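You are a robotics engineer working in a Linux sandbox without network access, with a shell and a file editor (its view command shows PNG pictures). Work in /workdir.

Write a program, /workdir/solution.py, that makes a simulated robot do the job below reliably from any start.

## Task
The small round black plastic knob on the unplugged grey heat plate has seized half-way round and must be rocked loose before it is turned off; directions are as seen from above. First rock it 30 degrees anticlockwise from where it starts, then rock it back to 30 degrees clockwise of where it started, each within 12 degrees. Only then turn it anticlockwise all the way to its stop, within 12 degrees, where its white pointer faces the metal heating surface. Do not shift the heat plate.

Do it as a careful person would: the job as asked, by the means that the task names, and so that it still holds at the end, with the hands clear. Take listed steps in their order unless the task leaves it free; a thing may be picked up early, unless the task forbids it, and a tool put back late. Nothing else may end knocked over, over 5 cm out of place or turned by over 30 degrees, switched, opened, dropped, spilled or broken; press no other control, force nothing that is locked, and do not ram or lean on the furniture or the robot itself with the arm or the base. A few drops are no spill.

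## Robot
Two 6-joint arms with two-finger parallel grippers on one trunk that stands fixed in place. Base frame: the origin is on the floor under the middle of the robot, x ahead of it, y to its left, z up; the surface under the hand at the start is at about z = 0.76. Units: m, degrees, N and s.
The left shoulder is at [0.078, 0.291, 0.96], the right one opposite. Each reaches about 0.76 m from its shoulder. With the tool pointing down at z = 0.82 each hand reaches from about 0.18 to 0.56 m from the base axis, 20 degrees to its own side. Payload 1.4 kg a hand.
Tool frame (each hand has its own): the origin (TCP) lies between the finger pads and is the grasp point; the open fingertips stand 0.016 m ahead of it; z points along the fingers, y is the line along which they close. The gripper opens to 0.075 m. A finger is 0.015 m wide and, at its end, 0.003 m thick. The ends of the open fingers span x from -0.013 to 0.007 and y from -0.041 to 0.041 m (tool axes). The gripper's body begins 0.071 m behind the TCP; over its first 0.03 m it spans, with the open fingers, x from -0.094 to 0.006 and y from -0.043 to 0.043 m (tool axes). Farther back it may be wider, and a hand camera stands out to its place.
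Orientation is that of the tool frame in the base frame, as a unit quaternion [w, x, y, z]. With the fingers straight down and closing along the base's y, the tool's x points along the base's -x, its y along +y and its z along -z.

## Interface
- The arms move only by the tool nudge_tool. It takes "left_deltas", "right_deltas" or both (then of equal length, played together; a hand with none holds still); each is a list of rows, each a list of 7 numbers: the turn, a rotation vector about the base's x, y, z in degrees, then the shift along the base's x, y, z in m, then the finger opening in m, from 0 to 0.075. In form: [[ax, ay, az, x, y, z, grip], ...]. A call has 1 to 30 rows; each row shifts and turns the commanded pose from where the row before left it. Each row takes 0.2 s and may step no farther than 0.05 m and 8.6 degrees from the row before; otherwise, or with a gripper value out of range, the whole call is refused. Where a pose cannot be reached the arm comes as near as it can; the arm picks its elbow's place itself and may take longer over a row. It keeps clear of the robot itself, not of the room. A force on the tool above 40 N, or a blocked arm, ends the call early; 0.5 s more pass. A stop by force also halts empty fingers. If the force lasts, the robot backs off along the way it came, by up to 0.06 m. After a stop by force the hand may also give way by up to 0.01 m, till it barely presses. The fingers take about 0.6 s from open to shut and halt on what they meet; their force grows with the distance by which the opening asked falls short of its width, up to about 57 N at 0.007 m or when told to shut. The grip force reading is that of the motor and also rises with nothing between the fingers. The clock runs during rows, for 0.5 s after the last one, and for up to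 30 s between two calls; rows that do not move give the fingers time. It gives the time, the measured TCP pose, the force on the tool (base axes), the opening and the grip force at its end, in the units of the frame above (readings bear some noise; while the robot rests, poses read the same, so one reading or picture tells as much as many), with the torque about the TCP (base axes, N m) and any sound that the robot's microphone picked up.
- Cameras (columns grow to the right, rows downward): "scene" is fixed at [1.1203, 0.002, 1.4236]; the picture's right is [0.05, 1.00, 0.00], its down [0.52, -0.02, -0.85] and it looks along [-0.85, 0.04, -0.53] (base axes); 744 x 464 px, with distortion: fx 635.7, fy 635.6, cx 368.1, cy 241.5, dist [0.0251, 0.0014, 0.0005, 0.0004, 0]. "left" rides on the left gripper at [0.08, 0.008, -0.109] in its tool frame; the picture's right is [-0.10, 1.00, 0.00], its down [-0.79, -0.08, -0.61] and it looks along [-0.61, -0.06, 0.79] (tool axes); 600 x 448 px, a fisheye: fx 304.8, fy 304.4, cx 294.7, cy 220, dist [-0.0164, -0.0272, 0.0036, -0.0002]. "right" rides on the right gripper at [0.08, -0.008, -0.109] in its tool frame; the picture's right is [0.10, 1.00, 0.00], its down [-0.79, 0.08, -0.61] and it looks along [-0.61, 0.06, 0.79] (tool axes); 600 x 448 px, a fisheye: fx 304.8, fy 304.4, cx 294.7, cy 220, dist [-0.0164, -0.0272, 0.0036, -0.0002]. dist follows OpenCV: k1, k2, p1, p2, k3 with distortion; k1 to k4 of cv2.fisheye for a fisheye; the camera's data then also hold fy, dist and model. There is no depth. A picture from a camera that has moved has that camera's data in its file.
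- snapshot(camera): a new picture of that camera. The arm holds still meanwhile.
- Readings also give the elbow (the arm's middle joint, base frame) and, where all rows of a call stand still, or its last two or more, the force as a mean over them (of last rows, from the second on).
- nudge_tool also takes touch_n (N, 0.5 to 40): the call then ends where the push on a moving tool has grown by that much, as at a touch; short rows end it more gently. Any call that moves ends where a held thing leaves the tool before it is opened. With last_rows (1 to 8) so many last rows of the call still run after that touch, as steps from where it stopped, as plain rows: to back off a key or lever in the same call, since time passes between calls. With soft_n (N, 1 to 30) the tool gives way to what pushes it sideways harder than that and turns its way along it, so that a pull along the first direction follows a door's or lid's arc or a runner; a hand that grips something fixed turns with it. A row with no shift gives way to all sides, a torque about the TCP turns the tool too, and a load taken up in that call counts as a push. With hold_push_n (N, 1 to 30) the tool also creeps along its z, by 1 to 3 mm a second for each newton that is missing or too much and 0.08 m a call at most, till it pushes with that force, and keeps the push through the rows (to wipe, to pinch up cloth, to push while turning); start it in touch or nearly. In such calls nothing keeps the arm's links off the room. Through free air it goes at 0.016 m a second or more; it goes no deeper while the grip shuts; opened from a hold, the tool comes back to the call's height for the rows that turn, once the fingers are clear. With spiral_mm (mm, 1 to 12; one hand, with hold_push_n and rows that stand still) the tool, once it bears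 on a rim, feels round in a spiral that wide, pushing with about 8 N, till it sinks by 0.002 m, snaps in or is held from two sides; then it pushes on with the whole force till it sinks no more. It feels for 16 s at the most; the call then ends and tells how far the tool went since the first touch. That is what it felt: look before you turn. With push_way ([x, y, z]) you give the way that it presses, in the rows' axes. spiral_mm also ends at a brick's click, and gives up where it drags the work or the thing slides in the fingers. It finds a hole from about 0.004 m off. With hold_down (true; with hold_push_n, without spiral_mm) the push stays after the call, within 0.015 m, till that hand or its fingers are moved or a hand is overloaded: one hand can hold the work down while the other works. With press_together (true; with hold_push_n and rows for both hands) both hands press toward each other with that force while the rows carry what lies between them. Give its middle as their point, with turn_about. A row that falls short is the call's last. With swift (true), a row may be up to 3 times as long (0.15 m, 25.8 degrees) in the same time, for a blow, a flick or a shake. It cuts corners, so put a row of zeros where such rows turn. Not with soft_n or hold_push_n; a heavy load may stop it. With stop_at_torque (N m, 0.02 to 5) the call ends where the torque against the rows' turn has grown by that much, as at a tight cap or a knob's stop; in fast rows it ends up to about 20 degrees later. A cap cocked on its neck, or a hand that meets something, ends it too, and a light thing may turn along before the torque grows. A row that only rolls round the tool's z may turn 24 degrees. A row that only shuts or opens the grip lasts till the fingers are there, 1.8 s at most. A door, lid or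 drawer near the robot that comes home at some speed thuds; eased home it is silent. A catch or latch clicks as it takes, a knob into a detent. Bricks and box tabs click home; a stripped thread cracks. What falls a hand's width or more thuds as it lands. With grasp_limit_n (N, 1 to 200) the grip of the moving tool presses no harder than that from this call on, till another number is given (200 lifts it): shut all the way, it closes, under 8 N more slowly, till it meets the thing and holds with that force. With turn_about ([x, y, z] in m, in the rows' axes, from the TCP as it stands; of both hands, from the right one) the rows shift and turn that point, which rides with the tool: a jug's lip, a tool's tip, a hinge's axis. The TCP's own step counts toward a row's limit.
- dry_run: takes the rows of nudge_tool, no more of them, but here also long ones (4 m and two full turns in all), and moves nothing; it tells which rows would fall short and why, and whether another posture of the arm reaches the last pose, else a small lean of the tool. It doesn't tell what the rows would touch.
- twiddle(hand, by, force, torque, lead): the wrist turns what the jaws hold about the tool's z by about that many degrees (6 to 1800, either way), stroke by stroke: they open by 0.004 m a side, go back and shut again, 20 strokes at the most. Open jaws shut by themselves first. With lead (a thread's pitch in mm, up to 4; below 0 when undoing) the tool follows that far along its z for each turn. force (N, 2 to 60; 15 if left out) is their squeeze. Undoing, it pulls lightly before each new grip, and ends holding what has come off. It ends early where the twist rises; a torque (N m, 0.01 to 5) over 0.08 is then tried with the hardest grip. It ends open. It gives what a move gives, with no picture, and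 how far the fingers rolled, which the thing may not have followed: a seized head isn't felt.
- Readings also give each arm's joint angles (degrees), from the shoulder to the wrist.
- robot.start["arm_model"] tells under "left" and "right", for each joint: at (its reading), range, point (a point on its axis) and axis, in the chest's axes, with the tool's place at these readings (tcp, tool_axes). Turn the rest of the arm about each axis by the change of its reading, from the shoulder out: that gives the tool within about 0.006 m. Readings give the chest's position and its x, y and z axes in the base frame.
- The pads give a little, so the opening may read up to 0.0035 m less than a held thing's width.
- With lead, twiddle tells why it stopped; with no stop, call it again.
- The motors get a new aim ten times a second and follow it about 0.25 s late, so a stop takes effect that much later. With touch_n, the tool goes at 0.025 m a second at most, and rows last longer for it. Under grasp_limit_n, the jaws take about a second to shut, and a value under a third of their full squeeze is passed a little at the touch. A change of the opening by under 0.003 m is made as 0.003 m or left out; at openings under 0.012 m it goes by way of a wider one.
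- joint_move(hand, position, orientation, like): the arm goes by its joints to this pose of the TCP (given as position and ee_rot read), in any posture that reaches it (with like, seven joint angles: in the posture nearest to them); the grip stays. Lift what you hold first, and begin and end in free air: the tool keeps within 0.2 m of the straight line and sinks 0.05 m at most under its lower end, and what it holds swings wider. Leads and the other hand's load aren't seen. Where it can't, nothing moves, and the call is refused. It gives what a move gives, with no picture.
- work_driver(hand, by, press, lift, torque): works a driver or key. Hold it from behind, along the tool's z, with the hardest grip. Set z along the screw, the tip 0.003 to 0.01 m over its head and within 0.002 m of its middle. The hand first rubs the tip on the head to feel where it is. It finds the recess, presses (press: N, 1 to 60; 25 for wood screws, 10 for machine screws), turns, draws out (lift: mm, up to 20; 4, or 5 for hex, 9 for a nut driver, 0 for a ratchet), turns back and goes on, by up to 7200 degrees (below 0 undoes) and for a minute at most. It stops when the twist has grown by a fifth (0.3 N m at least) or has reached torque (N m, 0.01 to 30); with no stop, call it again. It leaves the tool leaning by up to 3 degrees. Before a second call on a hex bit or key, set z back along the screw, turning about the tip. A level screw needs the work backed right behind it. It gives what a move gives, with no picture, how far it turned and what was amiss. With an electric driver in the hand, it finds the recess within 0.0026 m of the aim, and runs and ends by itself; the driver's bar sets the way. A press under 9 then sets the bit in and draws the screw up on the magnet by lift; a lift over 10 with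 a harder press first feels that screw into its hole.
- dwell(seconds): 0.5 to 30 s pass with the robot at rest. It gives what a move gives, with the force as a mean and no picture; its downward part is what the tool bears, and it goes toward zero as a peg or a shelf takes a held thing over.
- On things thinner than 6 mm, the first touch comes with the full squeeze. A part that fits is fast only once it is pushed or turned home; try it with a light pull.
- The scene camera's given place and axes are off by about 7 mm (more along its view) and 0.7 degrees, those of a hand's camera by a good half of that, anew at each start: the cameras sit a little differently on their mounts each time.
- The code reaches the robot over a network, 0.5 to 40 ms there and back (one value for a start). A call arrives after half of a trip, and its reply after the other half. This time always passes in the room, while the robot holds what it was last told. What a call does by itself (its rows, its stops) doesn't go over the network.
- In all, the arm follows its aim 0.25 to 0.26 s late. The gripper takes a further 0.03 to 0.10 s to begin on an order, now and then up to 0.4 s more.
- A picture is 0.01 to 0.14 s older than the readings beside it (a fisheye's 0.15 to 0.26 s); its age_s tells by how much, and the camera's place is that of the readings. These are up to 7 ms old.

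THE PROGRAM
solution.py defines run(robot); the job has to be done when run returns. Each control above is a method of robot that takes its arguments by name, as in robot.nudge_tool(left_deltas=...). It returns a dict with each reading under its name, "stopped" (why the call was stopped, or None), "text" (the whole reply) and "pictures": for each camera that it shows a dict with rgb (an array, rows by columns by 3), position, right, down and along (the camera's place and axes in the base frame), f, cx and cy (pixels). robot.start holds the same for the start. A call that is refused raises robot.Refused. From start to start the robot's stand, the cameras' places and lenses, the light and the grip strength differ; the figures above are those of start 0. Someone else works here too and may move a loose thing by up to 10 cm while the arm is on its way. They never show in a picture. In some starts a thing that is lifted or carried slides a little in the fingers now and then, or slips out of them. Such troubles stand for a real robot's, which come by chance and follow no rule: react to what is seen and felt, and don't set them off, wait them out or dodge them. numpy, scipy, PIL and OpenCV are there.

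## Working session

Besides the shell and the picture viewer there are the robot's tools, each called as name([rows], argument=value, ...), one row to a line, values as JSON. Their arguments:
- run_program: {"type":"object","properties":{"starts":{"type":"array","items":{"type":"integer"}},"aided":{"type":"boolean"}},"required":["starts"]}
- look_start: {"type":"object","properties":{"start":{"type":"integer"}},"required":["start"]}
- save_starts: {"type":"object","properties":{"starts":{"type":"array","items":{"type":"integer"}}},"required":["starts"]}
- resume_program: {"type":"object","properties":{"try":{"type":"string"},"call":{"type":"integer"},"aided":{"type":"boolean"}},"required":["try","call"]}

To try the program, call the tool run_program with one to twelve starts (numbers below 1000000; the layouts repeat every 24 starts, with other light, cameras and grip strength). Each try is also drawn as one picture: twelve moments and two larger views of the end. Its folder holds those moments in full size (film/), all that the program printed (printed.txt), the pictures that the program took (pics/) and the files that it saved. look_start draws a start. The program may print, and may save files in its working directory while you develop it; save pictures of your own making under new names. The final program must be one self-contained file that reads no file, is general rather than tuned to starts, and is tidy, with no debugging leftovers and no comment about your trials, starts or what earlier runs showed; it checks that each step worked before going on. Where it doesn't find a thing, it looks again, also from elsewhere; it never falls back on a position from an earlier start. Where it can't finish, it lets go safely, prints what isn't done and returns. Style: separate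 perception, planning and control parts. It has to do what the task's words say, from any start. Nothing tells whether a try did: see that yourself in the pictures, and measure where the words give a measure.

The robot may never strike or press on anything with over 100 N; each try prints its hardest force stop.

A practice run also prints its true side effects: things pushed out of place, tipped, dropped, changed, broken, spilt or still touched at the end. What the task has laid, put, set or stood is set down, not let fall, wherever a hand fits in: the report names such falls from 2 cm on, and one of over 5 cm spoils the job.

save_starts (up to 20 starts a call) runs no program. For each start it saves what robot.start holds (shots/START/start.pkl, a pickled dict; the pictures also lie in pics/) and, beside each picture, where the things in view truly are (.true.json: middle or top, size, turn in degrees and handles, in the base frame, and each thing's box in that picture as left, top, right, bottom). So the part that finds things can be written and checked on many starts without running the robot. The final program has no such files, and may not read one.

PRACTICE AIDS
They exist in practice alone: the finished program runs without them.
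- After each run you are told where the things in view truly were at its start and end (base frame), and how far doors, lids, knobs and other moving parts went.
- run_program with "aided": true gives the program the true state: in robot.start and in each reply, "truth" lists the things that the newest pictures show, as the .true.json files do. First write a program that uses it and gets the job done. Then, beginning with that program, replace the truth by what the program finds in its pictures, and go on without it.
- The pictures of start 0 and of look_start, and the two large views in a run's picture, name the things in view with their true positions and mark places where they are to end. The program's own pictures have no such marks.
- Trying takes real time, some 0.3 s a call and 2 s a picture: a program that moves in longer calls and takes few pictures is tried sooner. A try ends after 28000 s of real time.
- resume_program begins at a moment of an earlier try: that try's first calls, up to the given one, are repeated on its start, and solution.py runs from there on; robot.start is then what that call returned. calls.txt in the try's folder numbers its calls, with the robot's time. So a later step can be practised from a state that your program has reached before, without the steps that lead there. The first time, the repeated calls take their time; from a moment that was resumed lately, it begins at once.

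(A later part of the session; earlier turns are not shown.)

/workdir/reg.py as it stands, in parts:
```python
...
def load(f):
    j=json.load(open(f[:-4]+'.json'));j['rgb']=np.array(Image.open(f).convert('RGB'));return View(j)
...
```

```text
truly, at the end (base frame, m): heat plate dial middle [0.476, -0.026, 0.812], turned to 0.0 degrees (shut 0.0, open 180.0); bottle cap middle [0.346, -0.361, 0.883], turned -135.0 degrees; bottom cover middle [0.219, -0.24, 0.762], turned -133.0 degrees; alcohol bottle middle [0.346, -0.361, 0.824], turned -135.0 degrees; small dish middle [0.41, -0.297, 0.771], turned -135.0 degrees; heat plate plug middle [0.488, -0.219, 0.781], turned -136.0 degrees; screen cloth middle [0.28, -0.445, 0.761], its own corners [[0.282, -0.344, 0.761], [0.183, -0.44, 0.761], [0.277, -0.542, 0.761], [0.375, -0.445, 0.761]], 100% lying open; heat plate cord middle [0.53, -0.154, 0.813]; phone middle [0.47, -0.442, 0.764], turned -138.0 degrees; test key middle [0.337, -0.532, 0.776], slid to -0.0 (shut 0.0, open 0.002); phone middle [0.53, -0.375, 0.764], turned -131.0 degrees; heat plate middle [0.559, -0.064, 0.785], turned -135.0 degrees; battery tester middle [0.375, -0.53, 0.771], turned -135.0 degrees; small taped carton middle [0.641, -0.243, 0.771], turned -107.0 degrees
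truly, parts that move: heat plate dial turns from 0 (shut) to 180 (open) degrees: 90 at the start, -0 to 119.7 on the way, 0 at the end; silver driver swivel turns from 0 (shut) to 360 (open) degrees: -0 at the start, -0 to -0 on the way, -0 at the end; test key slides from 0 (shut) to 2 (open) mm: -0 at the start, -0 to -0 on the way, -0 at the end; notebook cover turns from 0 (shut) to 180 (open) degrees: -0 at the start, -0 to -0 on the way, -0 at the end; earbud case lid turns from 0 (shut) to 105 (open) degrees: -0 at the start, -0 to -0 on the way, -0 at the end
The pointer starts at -90.4 degrees from OFF.
Rocked to -60.5 degrees.
Rocked to -119.4 degrees.
Done: the knob is at its stop, 0.1 degrees from OFF by sight.

start 2304: the program ran to its end; ended at 123 s after 99 calls; force stops 0; side effects: none; picture: runs/030_start2304/film.png
truly, at the start (base frame, m): heat plate dial middle [0.405, 0.045, 0.812], turned to 90.0 degrees (shut 0.0, open 180.0); heat plate plug middle [0.417, -0.148, 0.781], turned -136.0 degrees; heat plate cord middle [0.459, -0.083, 0.813]; bottle cap middle [0.276, -0.29, 0.883], turned -135.0 degrees; small dish middle [0.339, -0.226, 0.771], turned -135.0 degrees; alcohol bottle middle [0.276, -0.29, 0.824], turned -135.0 degrees; heat plate middle [0.488, 0.007, 0.785], turned -135.0 degrees; phone middle [0.46, -0.304, 0.764], turned -131.0 degrees; small taped carton middle [0.571, -0.172, 0.771], turned -107.0 degrees; bottom cover middle [0.148, -0.17, 0.762], turned -133.0 degrees; precision screwdriver middle [0.584, 0.243, 0.767], turned 39.0 degrees; phone middle [0.4, -0.371, 0.764], turned -138.0 degrees; opening card middle [0.564, 0.359, 0.763], turned -110.0 degrees; silver driver swivel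 middle [0.623, 0.195, 0.77], turned to -0.0 degrees (shut 0.0, open 360.0); screen cloth middle [0.209, -0.374, 0.761], its own corners [[0.211, -0.273, 0.761], [0.113, -0.37, 0.761], [0.206, -0.471, 0.761], [0.304, -0.374, 0.761]], 100% lying open; tweezers leg middle [0.637, 0.304, 0.768], turned to -0.0 degrees (shut 0.0, open 5.0)
truly, at the end (base frame, m): heat plate dial middle [0.405, 0.045, 0.812], turned to 0.0 degrees (shut 0.0, open 180.0); bottle cap middle [0.276, -0.29, 0.883], turned -135.0 degrees; alcohol bottle middle [0.276, -0.29, 0.824], turned -135.0 degrees; small dish middle [0.339, -0.226, 0.771], turned -135.0 degrees; bottom cover middle [0.148, -0.17, 0.762], turned -133.0 degrees; heat plate plug middle [0.417, -0.148, 0.781], turned -136.0 degrees; screen cloth middle [0.209, -0.374, 0.761], its own corners [[0.211, -0.273, 0.761], [0.113, -0.37, 0.761], [0.206, -0.471, 0.761], [0.304, -0.374, 0.761]], 100% lying open; heat plate cord middle [0.459, -0.083, 0.813]; phone middle [0.4, -0.371, 0.764], turned -138.0 degrees; phone middle [0.46, -0.304, 0.764], turned -131.0 degrees; test key middle [0.266, -0.461, 0.776], slid to -0.0 (shut 0.0, open 0.002); battery tester middle [0.304, -0.46, 0.771], turned -135.0 degrees; heat plate middle [0.488, 0.007, 0.785], turned -135.0 degrees; small taped carton middle [0.571, -0.172, 0.771], turned -107.0 degrees; precision screwdriver middle [0.584, 0.243, 0.767], turned 39.0 degrees; opening card middle [0.564, 0.359, 0.763], turned -110.0 degrees
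truly, parts that move: heat plate dial turns from 0 (shut) to 180 (open) degrees: 90 at the start, -0 to 119.2 on the way, 0 at the end; silver driver swivel turns from 0 (shut) to 360 (open) degrees: -0 at the start, -0 to -0 on the way, -0 at the end; tweezers leg turns from 0 (shut) to 5 (open) degrees: -0 at the start, -0 to -0 on the way, -0 at the end; tester contact pins slides from 0 (shut) to 2 (open) mm: -0 at the start, -0 to -0 on the way, -0 at the end; test key slides from 0 (shut) to 2 (open) mm: -0 at the start, -0 to -0 on the way, -0 at the end; notebook cover turns from 0 (shut) to 180 (open) degrees: -0 at the start, -0 to -0 on the way, -0 at the end; earbud case lid turns from 0 (shut) to 105 (open) degrees: -0 at the start, -0 to -0 on the way, -0 at the end
The pointer starts at -89.8 degrees from OFF.
Rocked to -59.7 degrees.
Rocked to -118.4 degrees.
Done: the knob is at its stop, 0.1 degrees from OFF by sight.

start 2305: the program ran to its end; ended at 118 s after 94 calls; force stops 0; side effects: none; picture: runs/030_start2305/film.png
truly, at the start (base frame, m): heat plate dial middle [0.441, 0.009, 0.812], turned to 90.0 degrees (shut 0.0, open 180.0); bottle cap middle [0.311, -0.325, 0.883], turned -135.0 degrees; heat plate plug middle [0.453, -0.183, 0.781], turned -136.0 degrees; heat plate cord middle [0.494, -0.118, 0.813]; small dish middle [0.375, -0.262, 0.771], turned -135.0 degrees; alcohol bottle middle [0.311, -0.325, 0.824], turned -135.0 degrees; bottom cover middle [0.184, -0.205, 0.762], turned -133.0 degrees; heat plate middle [0.523, -0.028, 0.785], turned -135.0 degrees; phone middle [0.495, -0.339, 0.764], turned -131.0 degrees; small taped carton middle [0.606, -0.207, 0.771], turned -107.0 degrees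; phone middle [0.435, -0.407, 0.764], turned -138.0 degrees; screen cloth middle [0.244, -0.409, 0.761], its own corners [[0.246, -0.308, 0.761], [0.148, -0.405, 0.761], [0.241, -0.506, 0.761], [0.339, -0.41, 0.761]], 100% lying open; battery tester middle [0.339, -0.495, 0.771], turned -135.0 degrees; test key middle [0.301, -0.496, 0.776], slid to -0.0 (shut 0.0, open 0.002); precision screwdriver middle [0.619, 0.207, 0.767], turned 39.0 degrees; sealed antistatic bag middle [0.712, -0.118, 0.762]
truly, at the end (base frame, m): heat plate dial middle [0.441, 0.009, 0.812], turned to 0.0 degrees (shut 0.0, open 180.0); bottle cap middle [0.311, -0.325, 0.883], turned -135.0 degrees; alcohol bottle middle [0.311, -0.325, 0.824], turned -135.0 degrees; bottom cover middle [0.184, -0.205, 0.762], turned -133.0 degrees; small dish middle [0.375, -0.262, 0.771], turned -135.0 degrees; heat plate plug middle [0.453, -0.183, 0.781], turned -136.0 degrees; screen cloth middle [0.244, -0.409, 0.761], its own corners [[0.246, -0.308, 0.761], [0.148, -0.405, 0.761], [0.241, -0.506, 0.761], [0.339, -0.41, 0.761]], 100% lying open; heat plate cord middle [0.494, -0.119, 0.813]; phone middle [0.435, -0.407, 0.764], turned -138.0 degrees; phone middle [0.495, -0.339, 0.764], turned -131.0 degrees; test key middle [0.301, -0.496, 0.776], slid to -0.0 (shut 0.0, open 0.002); battery tester middle [0.339, -0.495, 0.771], turned -135.0 degrees; heat plate middle [0.523, -0.028, 0.785], turned -135.0 degrees; small taped carton middle [0.606, -0.207, 0.771], turned -107.0 degrees; opening card middle [0.6, 0.324, 0.763], turned -110.0 degrees; precision screwdriver middle [0.619, 0.207, 0.767], turned 39.0 degrees
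truly, parts that move: heat plate dial turns from 0 (shut) to 180 (open) degrees: 90 at the start, -0 to 120.5 on the way, 0 at the end; test key slides from 0 (shut) to 2 (open) mm: -0 at the start, -0 to -0 on the way, -0 at the end; notebook cover turns from 0 (shut) to 180 (open) degrees: -0 at the start, -0 to -0 on the way, -0 at the end; silver driver swivel turns from 0 (shut) to 360 (open) degrees: -0 at the start, -0 to -0 on the way, -0 at the end; earbud case lid turns from 0 (shut) to 105 (open) degrees: -0 at the start, -0 to -0 on the way, -0 at the end; tweezers leg turns from 0 (shut) to 5 (open) degrees: -0 at the start, -0 to -0 on the way, -0 at the end
The pointer starts at -90.7 degrees from OFF.
Rocked to -62.7 degrees.
Rocked to -120.6 degrees.
Done: the knob is at its stop, 0.0 degrees from OFF by sight.

start 45106: the program ran to its end; ended at 117 s after 94 calls; force stops 0; side effects: none; picture: runs/030_start45106/film.png
truly, at the start (base frame, m): heat plate dial middle [0.441, 0.009, 0.812], turned to 90.0 degrees (shut 0.0, open 180.0); bottle cap middle [0.311, -0.325, 0.883], turned -135.0 degrees; heat plate plug middle [0.453, -0.183, 0.781], turned -136.0 degrees; alcohol bottle middle [0.311, -0.325, 0.824], turned -135.0 degrees; heat plate cord middle [0.494, -0.118, 0.813]; small dish middle [0.375, -0.262, 0.771], turned -135.0 degrees; bottom cover middle [0.184, -0.205, 0.762], turned -133.0 degrees; heat plate middle [0.523, -0.028, 0.785], turned -135.0 degrees; precision screwdriver middle [0.619, 0.208, 0.767], turned 39.0 degrees; opening card middle [0.6, 0.324, 0.763], turned -110.0 degrees; silver driver swivel middle [0.658, 0.16, 0.77], turned to -0.0 degrees (shut 0.0, open 360.0); tweezers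 leg middle [0.672, 0.269, 0.768], turned to -0.0 degrees (shut 0.0, open 5.0); tweezers middle [0.681, 0.27, 0.768], turned -20.0 degrees; phone middle [0.495, -0.339, 0.764], turned -131.0 degrees; screen cloth middle [0.244, -0.409, 0.761], its own corners [[0.247, -0.308, 0.761], [0.148, -0.405, 0.761], [0.241, -0.506, 0.761], [0.34, -0.41, 0.761]], 100% lying open; toothbrush middle [0.693, 0.224, 0.77], turned -30.0 degrees
truly, at the end (base frame, m): heat plate dial middle [0.441, 0.009, 0.812], turned to 0.0 degrees (shut 0.0, open 180.0); bottle cap middle [0.311, -0.325, 0.883], turned -135.0 degrees; alcohol bottle middle [0.311, -0.325, 0.824], turned -135.0 degrees; bottom cover middle [0.184, -0.205, 0.762], turned -133.0 degrees; small dish middle [0.375, -0.262, 0.771], turned -135.0 degrees; heat plate plug middle [0.453, -0.183, 0.781], turned -136.0 degrees; screen cloth middle [0.244, -0.409, 0.761], its own corners [[0.247, -0.308, 0.761], [0.148, -0.405, 0.761], [0.241, -0.506, 0.761], [0.34, -0.41, 0.761]], 100% lying open; heat plate cord middle [0.494, -0.118, 0.813]; phone middle [0.435, -0.407, 0.764], turned -138.0 degrees; test key middle [0.301, -0.496, 0.776], slid to -0.0 (shut 0.0, open 0.002); phone middle [0.495, -0.339, 0.764], turned -131.0 degrees; battery tester middle [0.34, -0.495, 0.771], turned -135.0 degrees; heat plate middle [0.523, -0.028, 0.785], turned -135.0 degrees; small taped carton middle [0.606, -0.207, 0.771], turned -107.0 degrees; opening card middle [0.6, 0.324, 0.763], turned -110.0 degrees; precision screwdriver middle [0.619, 0.208, 0.767], turned 39.0 degrees
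truly, parts that move: heat plate dial turns from 0 (shut) to 180 (open) degrees: 90 at the start, -0 to 120.1 on the way, 0 at the end; silver driver swivel turns from 0 (shut) to 360 (open) degrees: -0 at the start, -0 to -0 on the way, -0 at the end; tweezers leg turns from 0 (shut) to 5 (open) degrees: -0 at the start, -0 to -0 on the way, -0 at the end; test key slides from 0 (shut) to 2 (open) mm: -0 at the start, -0 to -0 on the way, -0 at the end; notebook cover turns from 0 (shut) to 180 (open) degrees: -0 at the start, -0 to -0 on the way, -0 at the end; earbud case lid turns from 0 (shut) to 105 (open) degrees: -0 at the start, -0 to -0 on the way, -0 at the end
The pointer starts at -90.2 degrees from OFF.
Rocked to -62.3 degrees.
Rocked to -119.7 degrees.
Done: the knob is at its stop, 0.4 degrees from OFF by sight.

start 45107: the program ran to its end; ended at 124 s after 98 calls; force stops 0; side effects: none; picture: runs/030_start45107/film.png
truly, at the start (base frame, m): heat plate dial middle [0.476, -0.026, 0.812], turned to 90.0 degrees (shut 0.0, open 180.0); heat plate plug middle [0.488, -0.219, 0.781], turned -136.0 degrees; heat plate cord middle [0.53, -0.154, 0.813]; bottle cap middle [0.346, -0.361, 0.883], turned -135.0 degrees; small dish middle [0.41, -0.297, 0.771], turned -135.0 degrees; bottom cover middle [0.219, -0.24, 0.762], turned -133.0 degrees; alcohol bottle middle [0.346, -0.361, 0.824], turned -135.0 degrees; heat plate middle [0.559, -0.064, 0.785], turned -135.0 degrees; phone middle [0.53, -0.375, 0.764], turned -131.0 degrees; small taped carton middle [0.641, -0.243, 0.771], turned -107.0 degrees; screen cloth middle [0.28, -0.445, 0.761], its own corners [[0.282, -0.344, 0.761], [0.183, -0.44, 0.761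], [0.277, -0.542, 0.761], [0.375, -0.445, 0.761]], 100% lying open; phone middle [0.47, -0.442, 0.764], turned -138.0 degrees; test key middle [0.337, -0.532, 0.776], slid to -0.0 (shut 0.0, open 0.002); battery tester middle [0.375, -0.53, 0.771], turned -135.0 degrees; precision screwdriver middle [0.654, 0.172, 0.767], turned 39.0 degrees; sealed antistatic bag middle [0.747, -0.154, 0.762]
truly, at the end (base frame, m): heat plate dial middle [0.476, -0.026, 0.812], turned to 0.1 degrees (shut 0.0, open 180.0); bottle cap middle [0.346, -0.361, 0.883], turned -135.0 degrees; bottom cover middle [0.219, -0.24, 0.762], turned -133.0 degrees; alcohol bottle middle [0.346, -0.361, 0.824], turned -135.0 degrees; small dish middle [0.41, -0.297, 0.771], turned -135.0 degrees; heat plate plug middle [0.488, -0.219, 0.781], turned -136.0 degrees; screen cloth middle [0.28, -0.445, 0.761], its own corners [[0.282, -0.344, 0.761], [0.183, -0.44, 0.761], [0.277, -0.542, 0.761], [0.375, -0.445, 0.761]], 100% lying open; heat plate cord middle [0.53, -0.154, 0.813]; phone middle [0.47, -0.442, 0.764], turned -138.0 degrees; test key middle [0.337, -0.532, 0.776], slid to -0.0 (shut 0.0, open 0.002); phone middle [0.53, -0.375, 0.764], turned -131.0 degrees; heat plate middle [0.559, -0.064, 0.785], turned -135.0 degrees; battery tester middle [0.375, -0.53, 0.771], turned -135.0 degrees; small taped carton middle [0.641, -0.243, 0.771], turned -107.0 degrees
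truly, parts that move: heat plate dial turns from 0 (shut) to 180 (open) degrees: 90 at the start, -0 to 120.4 on the way, 0.1 at the end; test key slides from 0 (shut) to 2 (open) mm: -0 at the start, -0 to -0 on the way, -0 at the end; notebook cover turns from 0 (shut) to 180 (open) degrees: -0 at the start, -0 to -0 on the way, -0 at the end; earbud case lid turns from 0 (shut) to 105 (open) degrees: -0 at the start, -0 to -0 on the way, -0 at the end; silver driver swivel turns from 0 (shut) to 360 (open) degrees: -0 at the start, -0 to -0 on the way, -0 at the end; tweezers leg turns from 0 (shut) to 5 (open) degrees: -0 at the start, -0 to -0 on the way, -0 at the end
The pointer starts at -89.8 degrees from OFF.
Rocked to -60.5 degrees.
Rocked to -119.8 degrees.
Done: the knob is at its stop, 1.2 degrees from OFF by sight.

start 45108: the program ran to its end; ended at 132 s after 99 calls; force stops 0; side effects: none; picture: runs/030_start45108/film.png
truly, at the start (base frame, m): heat plate dial middle [0.405, 0.045, 0.812], turned to 90.0 degrees (shut 0.0, open 180.0); heat plate plug middle [0.417, -0.148, 0.781], turned -136.0 degrees; heat plate cord middle [0.459, -0.083, 0.813]; bottle cap middle [0.276, -0.29, 0.883], turned -135.0 degrees; small dish middle [0.339, -0.226, 0.771], turned -135.0 degrees; alcohol bottle middle [0.276, -0.29, 0.824], turned -135.0 degrees; heat plate middle [0.488, 0.007, 0.785], turned -135.0 degrees; bottom cover middle [0.149, -0.17, 0.762], turned -133.0 degrees; phone middle [0.46, -0.304, 0.764], turned -131.0 degrees; small taped carton middle [0.571, -0.172, 0.771], turned -107.0 degrees; phone middle [0.4, -0.371, 0.764], turned -138.0 degrees; screen cloth middle [0.209, -0.374, 0.761], its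 own corners [[0.211, -0.273, 0.761], [0.113, -0.37, 0.761], [0.206, -0.471, 0.761], [0.304, -0.374, 0.761]], 100% lying open; precision screwdriver middle [0.584, 0.243, 0.767], turned 39.0 degrees; opening card middle [0.564, 0.359, 0.763], turned -110.0 degrees; silver driver swivel middle [0.623, 0.195, 0.77], turned to -0.0 degrees (shut 0.0, open 360.0); battery tester middle [0.304, -0.46, 0.771], turned -135.0 degrees
truly, at the end (base frame, m): heat plate dial middle [0.405, 0.045, 0.812], turned to 0.0 degrees (shut 0.0, open 180.0); bottle cap middle [0.276, -0.29, 0.883], turned -135.0 degrees; alcohol bottle middle [0.276, -0.29, 0.824], turned -135.0 degrees; small dish middle [0.339, -0.226, 0.771], turned -135.0 degrees; bottom cover middle [0.149, -0.17, 0.762], turned -133.0 degrees; heat plate plug middle [0.417, -0.148, 0.781], turned -136.0 degrees; screen cloth middle [0.209, -0.374, 0.761], its own corners [[0.211, -0.273, 0.761], [0.113, -0.37, 0.761], [0.206, -0.471, 0.761], [0.304, -0.374, 0.761]], 100% lying open; heat plate cord middle [0.459, -0.083, 0.813]; phone middle [0.4, -0.371, 0.764], turned -138.0 degrees; phone middle [0.46, -0.304, 0.764], turned -131.0 degrees; test key middle [0.266, -0.461, 0.776], slid to -0.0 (shut 0.0, open 0.002); battery tester middle [0.304, -0.46, 0.771], turned -135.0 degrees; heat plate middle [0.488, 0.007, 0.785], turned -135.0 degrees; small taped carton middle [0.571, -0.172, 0.771], turned -107.0 degrees; precision screwdriver middle [0.584, 0.243, 0.767], turned 39.0 degrees; opening card middle [0.564, 0.359, 0.763], turned -110.0 degrees
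truly, parts that move: heat plate dial turns from 0 (shut) to 180 (open) degrees: 90 at the start, -0 to 120.3 on the way, 0 at the end; silver driver swivel turns from 0 (shut) to 360 (open) degrees: -0 at the start, -0 to -0 on the way, -0 at the end; test key slides from 0 (shut) to 2 (open) mm: -0 at the start, -0 to -0 on the way, -0 at the end; tester contact pins slides from 0 (shut) to 2 (open) mm: -0 at the start, -0 to -0 on the way, -0 at the end; notebook cover turns from 0 (shut) to 180 (open) degrees: -0 at the start, -0 to -0 on the way, -0 at the end; earbud case lid turns from 0 (shut) to 105 (open) degrees: -0 at the start, -0 to -0 on the way, -0 at the end
The pointer starts at -91.0 degrees from OFF.
Rocked to -61.9 degrees.
Rocked to -118.9 degrees.
Done: the knob is at its stop, 0.4 degrees from OFF by sight.

start 771109: the program ran to its end; ended at 126 s after 98 calls; force stops 0; side effects: none; picture: runs/030_start771109/film.png
truly, at the start (base frame, m): heat plate dial middle [0.441, 0.009, 0.812], turned to 90.0 degrees (shut 0.0, open 180.0); bottle cap middle [0.311, -0.325, 0.883], turned -135.0 degrees; heat plate plug middle [0.453, -0.183, 0.781], turned -136.0 degrees; heat plate cord middle [0.494, -0.118, 0.813]; small dish middle [0.375, -0.262, 0.771], turned -135.0 degrees; bottom cover middle [0.184, -0.205, 0.762], turned -133.0 degrees; alcohol bottle middle [0.311, -0.325, 0.824], turned -135.0 degrees; heat plate middle [0.523, -0.028, 0.785], turned -135.0 degrees; precision screwdriver middle [0.619, 0.208, 0.767], turned 39.0 degrees; silver driver swivel middle [0.658, 0.16, 0.77], turned to -0.0 degrees (shut 0.0, open 360.0); opening card middle [0.6, 0.324, 0.763], turned -110.0 degrees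; phone middle [0.495, -0.339, 0.764], turned -131.0 degrees; screen cloth middle [0.244, -0.409, 0.761], its own corners [[0.247, -0.308, 0.761], [0.148, -0.405, 0.761], [0.241, -0.506, 0.761], [0.34, -0.41, 0.761]], 100% lying open; small taped carton middle [0.606, -0.207, 0.771], turned -107.0 degrees; phone middle [0.435, -0.407, 0.764], turned -138.0 degrees; tweezers leg middle [0.672, 0.269, 0.768], turned to -0.0 degrees (shut 0.0, open 5.0)
truly, at the end (base frame, m): heat plate dial middle [0.441, 0.009, 0.812], turned to 0.0 degrees (shut 0.0, open 180.0); bottle cap middle [0.311, -0.325, 0.883], turned -135.0 degrees; alcohol bottle middle [0.311, -0.325, 0.824], turned -135.0 degrees; bottom cover middle [0.184, -0.205, 0.762], turned -133.0 degrees; small dish middle [0.375, -0.262, 0.771], turned -135.0 degrees; heat plate plug middle [0.453, -0.183, 0.781], turned -136.0 degrees; screen cloth middle [0.244, -0.409, 0.761], its own corners [[0.247, -0.308, 0.761], [0.148, -0.405, 0.761], [0.241, -0.506, 0.761], [0.34, -0.41, 0.761]], 100% lying open; heat plate cord middle [0.494, -0.118, 0.813]; phone middle [0.435, -0.407, 0.764], turned -138.0 degrees; phone middle [0.495, -0.339, 0.764], turned -131.0 degrees; test key middle [0.301, -0.496, 0.776], slid to -0.0 (shut 0.0, open 0.002); battery tester middle [0.34, -0.495, 0.771], turned -135.0 degrees; heat plate middle [0.523, -0.028, 0.785], turned -135.0 degrees; small taped carton middle [0.606, -0.207, 0.771], turned -107.0 degrees; opening card middle [0.6, 0.324, 0.763], turned -110.0 degrees; precision screwdriver middle [0.619, 0.208, 0.767], turned 39.0 degrees
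truly, parts that move: heat plate dial turns from 0 (shut) to 180 (open) degrees: 90 at the start, -0 to 119.8 on the way, 0 at the end; silver driver swivel turns from 0 (shut) to 360 (open) degrees: -0 at the start, -0 to -0 on the way, -0 at the end; tweezers leg turns from 0 (shut) to 5 (open) degrees: -0 at the start, -0 to -0 on the way, -0 at the end; test key slides from 0 (shut) to 2 (open) mm: -0 at the start, -0 to -0 on the way, -0 at the end; notebook cover turns from 0 (shut) to 180 (open) degrees: -0 at the start, -0 to -0 on the way, -0 at the end; earbud case lid turns from 0 (shut) to 105 (open) degrees: -0 at the start, -0 to -0 on the way, -0 at the end
The pointer starts at -90.1 degrees from OFF.
Rocked to -59.6 degrees.
Rocked to -118.6 degrees.
Done: the knob is at its stop, -0.2 degrees from OFF by sight.

start 771110: the program ran to its end; ended at 124 s after 98 calls; force stops 0; side effects: none; picture: runs/030_start771110/film.png
truly, at the start (base frame, m): heat plate dial middle [0.476, -0.026, 0.812], turned to 90.0 degrees (shut 0.0, open 180.0); bottle cap middle [0.346, -0.361, 0.883], turned -135.0 degrees; bottom cover middle [0.219, -0.24, 0.762], turned -133.0 degrees; alcohol bottle middle [0.346, -0.361, 0.824], turned -135.0 degrees; heat plate plug middle [0.488, -0.219, 0.781], turned -136.0 degrees; small dish middle [0.41, -0.297, 0.771], turned -135.0 degrees; heat plate cord middle [0.53, -0.154, 0.813]; heat plate middle [0.559, -0.064, 0.785], turned -135.0 degrees; precision screwdriver middle [0.654, 0.172, 0.767], turned 39.0 degrees; opening card middle [0.635, 0.288, 0.763], turned -110.0 degrees; screen cloth middle [0.28, -0.445, 0.761], its own corners [[0.282, -0.344, 0.761], [0.183, -0.44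, 0.761], [0.277, -0.542, 0.761], [0.375, -0.445, 0.761]], 100% lying open; silver driver swivel middle [0.694, 0.124, 0.77], turned to -0.0 degrees (shut 0.0, open 360.0); phone middle [0.53, -0.375, 0.764], turned -131.0 degrees; phone middle [0.47, -0.442, 0.764], turned -138.0 degrees; toothbrush middle [0.729, 0.188, 0.77], turned -31.0 degrees; small taped carton middle [0.641, -0.243, 0.771], turned -107.0 degrees
truly, at the end (base frame, m): heat plate dial middle [0.476, -0.026, 0.812], turned to 0.0 degrees (shut 0.0, open 180.0); bottle cap middle [0.346, -0.361, 0.883], turned -135.0 degrees; bottom cover middle [0.219, -0.24, 0.762], turned -133.0 degrees; alcohol bottle middle [0.346, -0.361, 0.824], turned -135.0 degrees; small dish middle [0.41, -0.297, 0.771], turned -135.0 degrees; heat plate plug middle [0.488, -0.219, 0.781], turned -136.0 degrees; screen cloth middle [0.28, -0.445, 0.761], its own corners [[0.282, -0.344, 0.761], [0.183, -0.44, 0.761], [0.277, -0.542, 0.761], [0.375, -0.445, 0.761]], 100% lying open; heat plate cord middle [0.53, -0.154, 0.813]; phone middle [0.47, -0.442, 0.764], turned -138.0 degrees; test key middle [0.337, -0.532, 0.776], slid to -0.0 (shut 0.0, open 0.002); phone middle [0.53, -0.375, 0.764], turned -131.0 degrees; heat plate middle [0.559, -0.064, 0.785], turned -135.0 degrees; battery tester middle [0.375, -0.53, 0.771], turned -135.0 degrees; small taped carton middle [0.641, -0.243, 0.771], turned -107.0 degrees
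truly, parts that move: heat plate dial turns from 0 (shut) to 180 (open) degrees: 90 at the start, -0 to 119.5 on the way, 0 at the end; silver driver swivel turns from 0 (shut) to 360 (open) degrees: -0 at the start, -0 to -0 on the way, -0 at the end; test key slides from 0 (shut) to 2 (open) mm: -0 at the start, -0 to -0 on the way, -0 at the end; notebook cover turns from 0 (shut) to 180 (open) degrees: -0 at the start, -0 to -0 on the way, -0 at the end; earbud case lid turns from 0 (shut) to 105 (open) degrees: -0 at the start, -0 to -0 on the way, -0 at the end; tweezers leg turns from 0 (shut) to 5 (open) degrees: -0 at the start, -0 to -0 on the way, -0 at the end
The pointer starts at -90.5 degrees from OFF.
Rocked to -60.0 degrees.
Rocked to -119.1 degrees.
Done: the knob is at its stop, -0.0 degrees from OFF by sight.

start 771111: the program ran to its end; ended at 124 s after 99 calls; force stops 0; side effects: none; picture: runs/030_start771111/film.png
truly, at the start (base frame, m): heat plate dial middle [0.405, 0.045, 0.812], turned to 90.0 degrees (shut 0.0, open 180.0); heat plate cord middle [0.459, -0.083, 0.813]; heat plate plug middle [0.417, -0.148, 0.781], turned -136.0 degrees; small dish middle [0.339, -0.226, 0.771], turned -135.0 degrees; bottle cap middle [0.276, -0.29, 0.883], turned -135.0 degrees; heat plate middle [0.488, 0.007, 0.785], turned -135.0 degrees; alcohol bottle middle [0.276, -0.29, 0.824], turned -135.0 degrees; small taped carton middle [0.571, -0.172, 0.771], turned -107.0 degrees; phone middle [0.46, -0.304, 0.764], turned -131.0 degrees; bottom cover middle [0.148, -0.17, 0.762], turned -133.0 degrees; phone middle [0.4, -0.371, 0.764], turned -138.0 degrees; sealed antistatic bag middle [0.677, -0.083, 0.762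]; screen cloth middle [0.209, -0.374, 0.761], its own corners [[0.211, -0.273, 0.761], [0.113, -0.37, 0.761], [0.206, -0.471, 0.761], [0.304, -0.374, 0.761]], 100% lying open; tester contact pins middle [0.348, -0.468, 0.778], slid to -0.0 (shut 0.0, open 0.002); battery tester middle [0.304, -0.46, 0.771], turned -135.0 degrees; earbud case lid middle [0.689, 0.076, 0.788], turned to -0.0 degrees (shut 0.0, open 105.0)
truly, at the end (base frame, m): heat plate dial middle [0.405, 0.045, 0.812], turned to 0.0 degrees (shut 0.0, open 180.0); bottle cap middle [0.276, -0.29, 0.883], turned -135.0 degrees; alcohol bottle middle [0.276, -0.29, 0.824], turned -135.0 degrees; small dish middle [0.339, -0.226, 0.771], turned -135.0 degrees; bottom cover middle [0.148, -0.17, 0.762], turned -133.0 degrees; heat plate plug middle [0.417, -0.148, 0.781], turned -136.0 degrees; screen cloth middle [0.209, -0.374, 0.761], its own corners [[0.211, -0.273, 0.761], [0.113, -0.37, 0.761], [0.206, -0.471, 0.761], [0.304, -0.374, 0.761]], 100% lying open; heat plate cord middle [0.459, -0.083, 0.813]; phone middle [0.4, -0.371, 0.764], turned -138.0 degrees; phone middle [0.46, -0.304, 0.764], turned -131.0 degrees; test key middle [0.266, -0.461, 0.776], slid to -0.0 (shut 0.0, open 0.002); battery tester middle [0.304, -0.46, 0.771], turned -135.0 degrees; heat plate middle [0.488, 0.007, 0.785], turned -135.0 degrees; small taped carton middle [0.571, -0.172, 0.771], turned -107.0 degrees; precision screwdriver middle [0.584, 0.243, 0.767], turned 39.0 degrees; opening card middle [0.564, 0.359, 0.763], turned -110.0 degrees
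truly, parts that move: heat plate dial turns from 0 (shut) to 180 (open) degrees: 90 at the start, -0 to 120.3 on the way, 0 at the end; tester contact pins slides from 0 (shut) to 2 (open) mm: -0 at the start, -0 to -0 on the way, -0 at the end; earbud case lid turns from 0 (shut) to 105 (open) degrees: -0 at the start, -0 to -0 on the way, -0 at the end; test key slides from 0 (shut) to 2 (open) mm: -0 at the start, -0 to -0 on the way, -0 at the end; silver driver swivel turns from 0 (shut) to 360 (open) degrees: -0 at the start, -0 to -0 on the way, -0 at the end; notebook cover turns from 0 (shut) to 180 (open) degrees: -0 at the start, -0 to -0 on the way, -0 at the end
The pointer starts at -90.1 degrees from OFF.
Rocked to -59.6 degrees.
Rocked to -120.7 degrees.
Done: the knob is at its stop, 1.4 degrees from OFF by sight.
```

```bash
cd /workdir && ls runs/030_start100/pics | tr '\n' ' ' | cut -c1-900; echo; awk '{printf "%s:%s ", $1, substr($4,1,1)}' runs/030_start100/calls.txt; echo; cat $(ls runs/030_start100/pics/*left*.json | tail -1) | cut -c1-600; cmp solution.py solution_final_v1.py && echo same
```

```text
000_left.json 000_left.png 000_right.json 000_right.png 000_scene.json 000_scene.png 003_scene.json 003_scene.png 009_right.json 009_right.png 011_right.json 011_right.png 014_right.json 014_right.png 016_right.json 016_right.png 019_right.json 019_right.png 021_right.json 021_right.png 024_right.json 024_right.png 027_right.json 027_right.png 032_right.json 032_right.png 037_right.json 037_right.png 038_right.json 038_right.png 043_right.json 043_right.png 047_right.json 047_right.png 048_right.json 048_right.png 053_right.json 053_right.png 058_right.json 058_right.png 063_right.json 063_right.png 067_right.json 067_right.png 070_right.json 070_right.png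 072_right.json 072_right.png 074_right.json 074_right.png 077_right.json 077_right.png 079_right.json 079_right.png 081_right.json 081_right.png 084_right.json 084_right.png 086_right.json 086_right.png 088_right.json 088_right.png 091

1:n 2:n 3:s 4:n 5:n 6:d 7:n 8:s 9:n 10:s 11:n 12:s 13:n 14:s 15:n 16:s 17:n 18:s 19:n 20:s 21:n 22:n 23:s 24:n 25:n 26:n 27:s 28:n 29:n 30:n 31:s 32:s 33:n 34:n 35:n 36:s 37:n 38:n 39:n 40:s 41:s 42:n 43:n 44:n 45:s 46:n 47:n 48:n 49:s 50:n 51:n 52:n 53:s 54:n 55:n 56:n 57:s 58:n 59:s 60:n 61:s 62:n 63:s 64:n 65:s 66:n 67:s 68:n 69:s 70:n 71:s 72:n 73:s 74:n 75:s 76:n 77:s 78:n 79:s 80:n 81:s 82:n 83:s 84:n 85:s 86:n 87:n 88:n 89:n 90:n 91:s 92:n 93:n 
{"position": [0.2623, 0.2036, 1.0629], "right": [0.0969, 0.9953, 0.0044], "down": [0.7823, -0.0789, 0.6178], "along": [0.6152, -0.0565, -0.7863], "f": 304.8, "cx": 294.7, "cy": 220.0, "fy": 304.4, "dist": [-0.0164, -0.0272, 0.0036, -0.0002], "model": "fisheye", "age_s": 0.255}
same
```

View /workdir/runs/030_start771110/film.png

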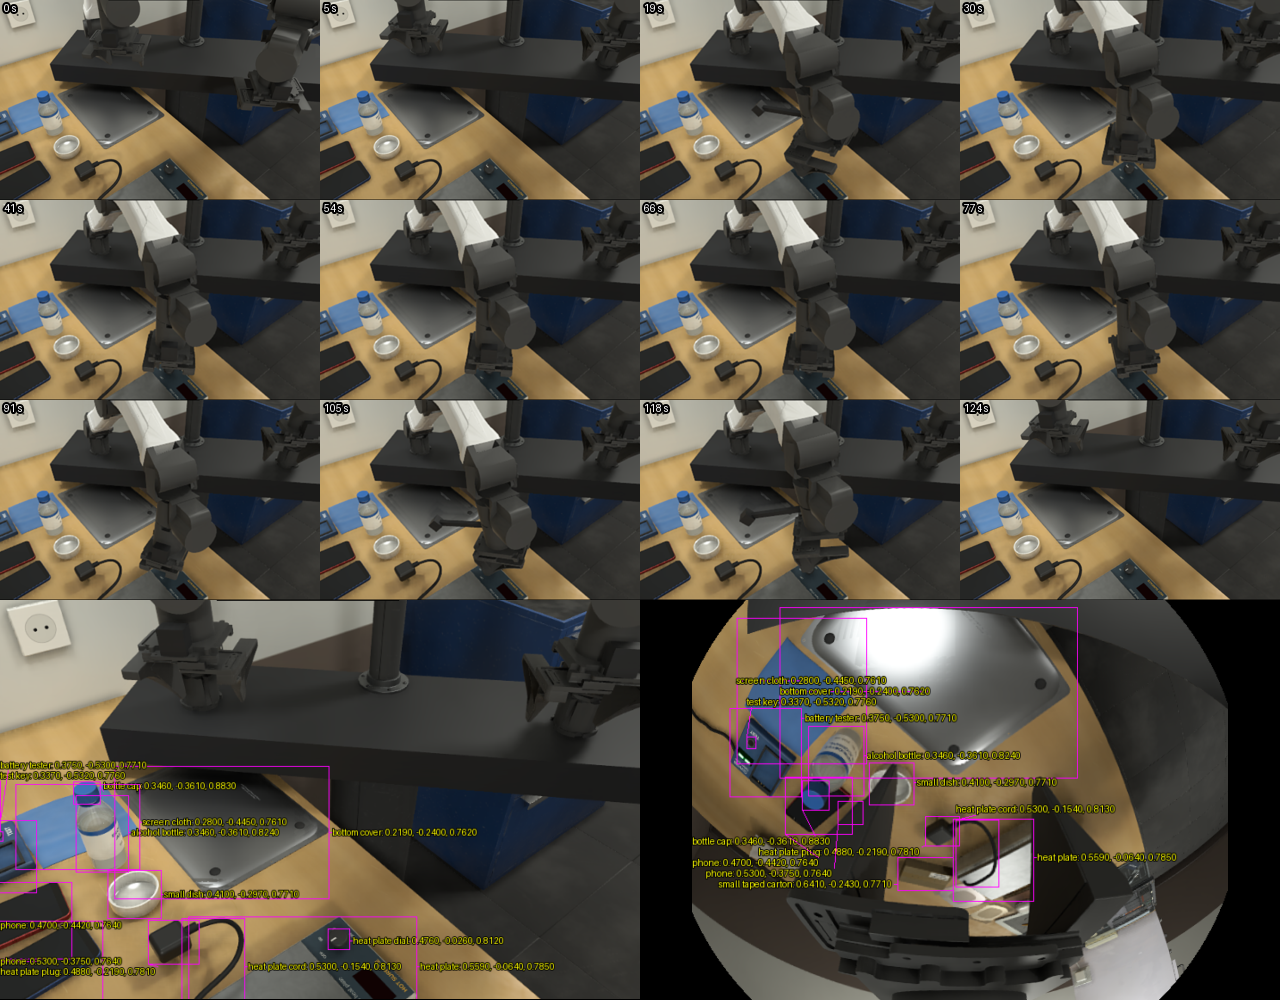

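```bash
cd /workdir && python - <<'EOF'
import glob,json,numpy as np
for d in sorted(glob.glob('runs/030_*')):
    fs=[f for f in sorted(glob.glob(d+'/pics/*.json')) if 'scene' not in f and '/000_' not in f and 'true' not in f]
    yaw=np.degrees(np.unwrap([np.arctan2(*json.load(open(f))['right'][1::-1]) for f in fs]))[6:]
    lo=int(np.argmin(yaw));hi=int(np.argmax(yaw[:lo]));g=next(i for i in range(hi) if yaw[i+1]-yaw[i]>9)
    print(d[9:],fs[0].split('_')[-1][:-5],'hand turn from grip: first %+.1f then %+.1f end %+.1f'%(yaw[hi]-yaw[g],yaw[lo]-yaw[g],yaw[-1]-yaw[g]))
EOF
```

```text
start100 right hand turn from grip: first +29.3 then -30.1 end +89.1
start101 right hand turn from grip: first +29.6 then -29.8 end +90.0
start102 left hand turn from grip: first +28.8 then -29.3 end +89.9
start2303 right hand turn from grip: first +29.4 then -29.9 end +90.3
start2304 left hand turn from grip: first +29.5 then -29.6 end +89.5
start2305 right hand turn from grip: first +29.3 then -30.8 end +89.9
start45106 left hand turn from grip: first +28.1 then -30.6 end +89.5
start45107 right hand turn from grip: first +28.5 then -30.7 end +89.6Traceback (most recent call last):
  File "<stdin>", line 5, in <module>
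    return _wrapfunc(a, 'argmax', axis=axis, out=out, **kwds)
    return bound(*args, **kwds)
ValueError: attempt to get argmax of an empty sequence
```

```bash
cd /workdir && python - <<'EOF'
import glob,json,numpy as np
for s in (45108,771109,771110,771111):
    d=f'runs/030_start{s}'
    fs=[f for f in sorted(glob.glob(d+'/pics/*.json')) if '/000_' not in f and 'true' not in f]
    print(s,' '.join('%s%.0f'%(f.split('_')[-1][0],np.degrees(np.arctan2(*json.load(open(f))['right'][1::-1]))) for f in fs))
EOF
cat runs/030_start45108/printed.txt
```

```text
45108 s-161 l50 l48 l111 l82 l48 l13 l-17 l16 l16 l17 l17 l17 l17 l17 l17 l17 l17 l17 l17 l31 l45 l31 l16 l2 l-14 l-0 l15 l30 l45 l60 l75 l90 l104 l107
771109 s106 r134 r-160 r170 r136 r102 r71 r105 r105 r106 r106 r106 r106 r106 r106 r106 r106 r106 r106 r106 r120 r135 r121 r106 r91 r76 r90 r105 r120 r135 r150 r165 r-180 r-164 r-164
771110 s98 r128 r-166 r164 r130 r96 r65 r99 r99 r99 r99 r99 r99 r99 r99 r99 r99 r99 r99 r99 r113 r128 r115 r99 r85 r69 r83 r98 r113 r128 r143 r158 r173 r-172 r-171
771111 s77 l48 l110 l81 l47 l13 l-18 l16 l16 l16 l16 l16 l16 l16 l16 l16 l16 l16 l16 l16 l31 l45 l31 l16 l1 l-15 l-0 l15 l30 l45 l60 l75 l90 l104 l106
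The pointer starts at -91.0 degrees from OFF.
Rocked to -61.9 degrees.
Rocked to -118.9 degrees.
Done: the knob is at its stop, 0.4 degrees from OFF by sight.
```

View /workdir/runs/030_start45108/film.png

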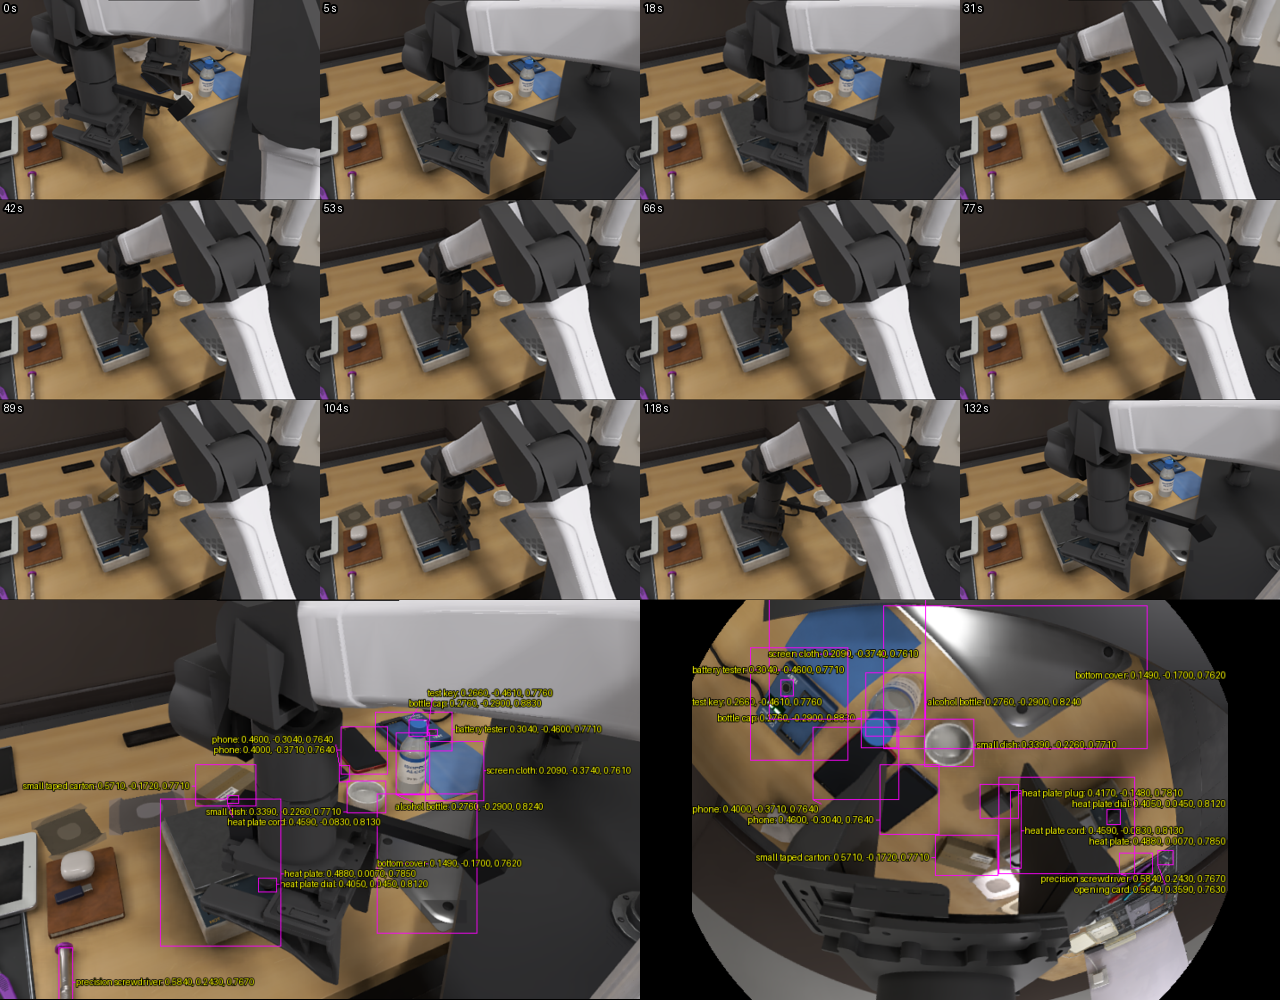

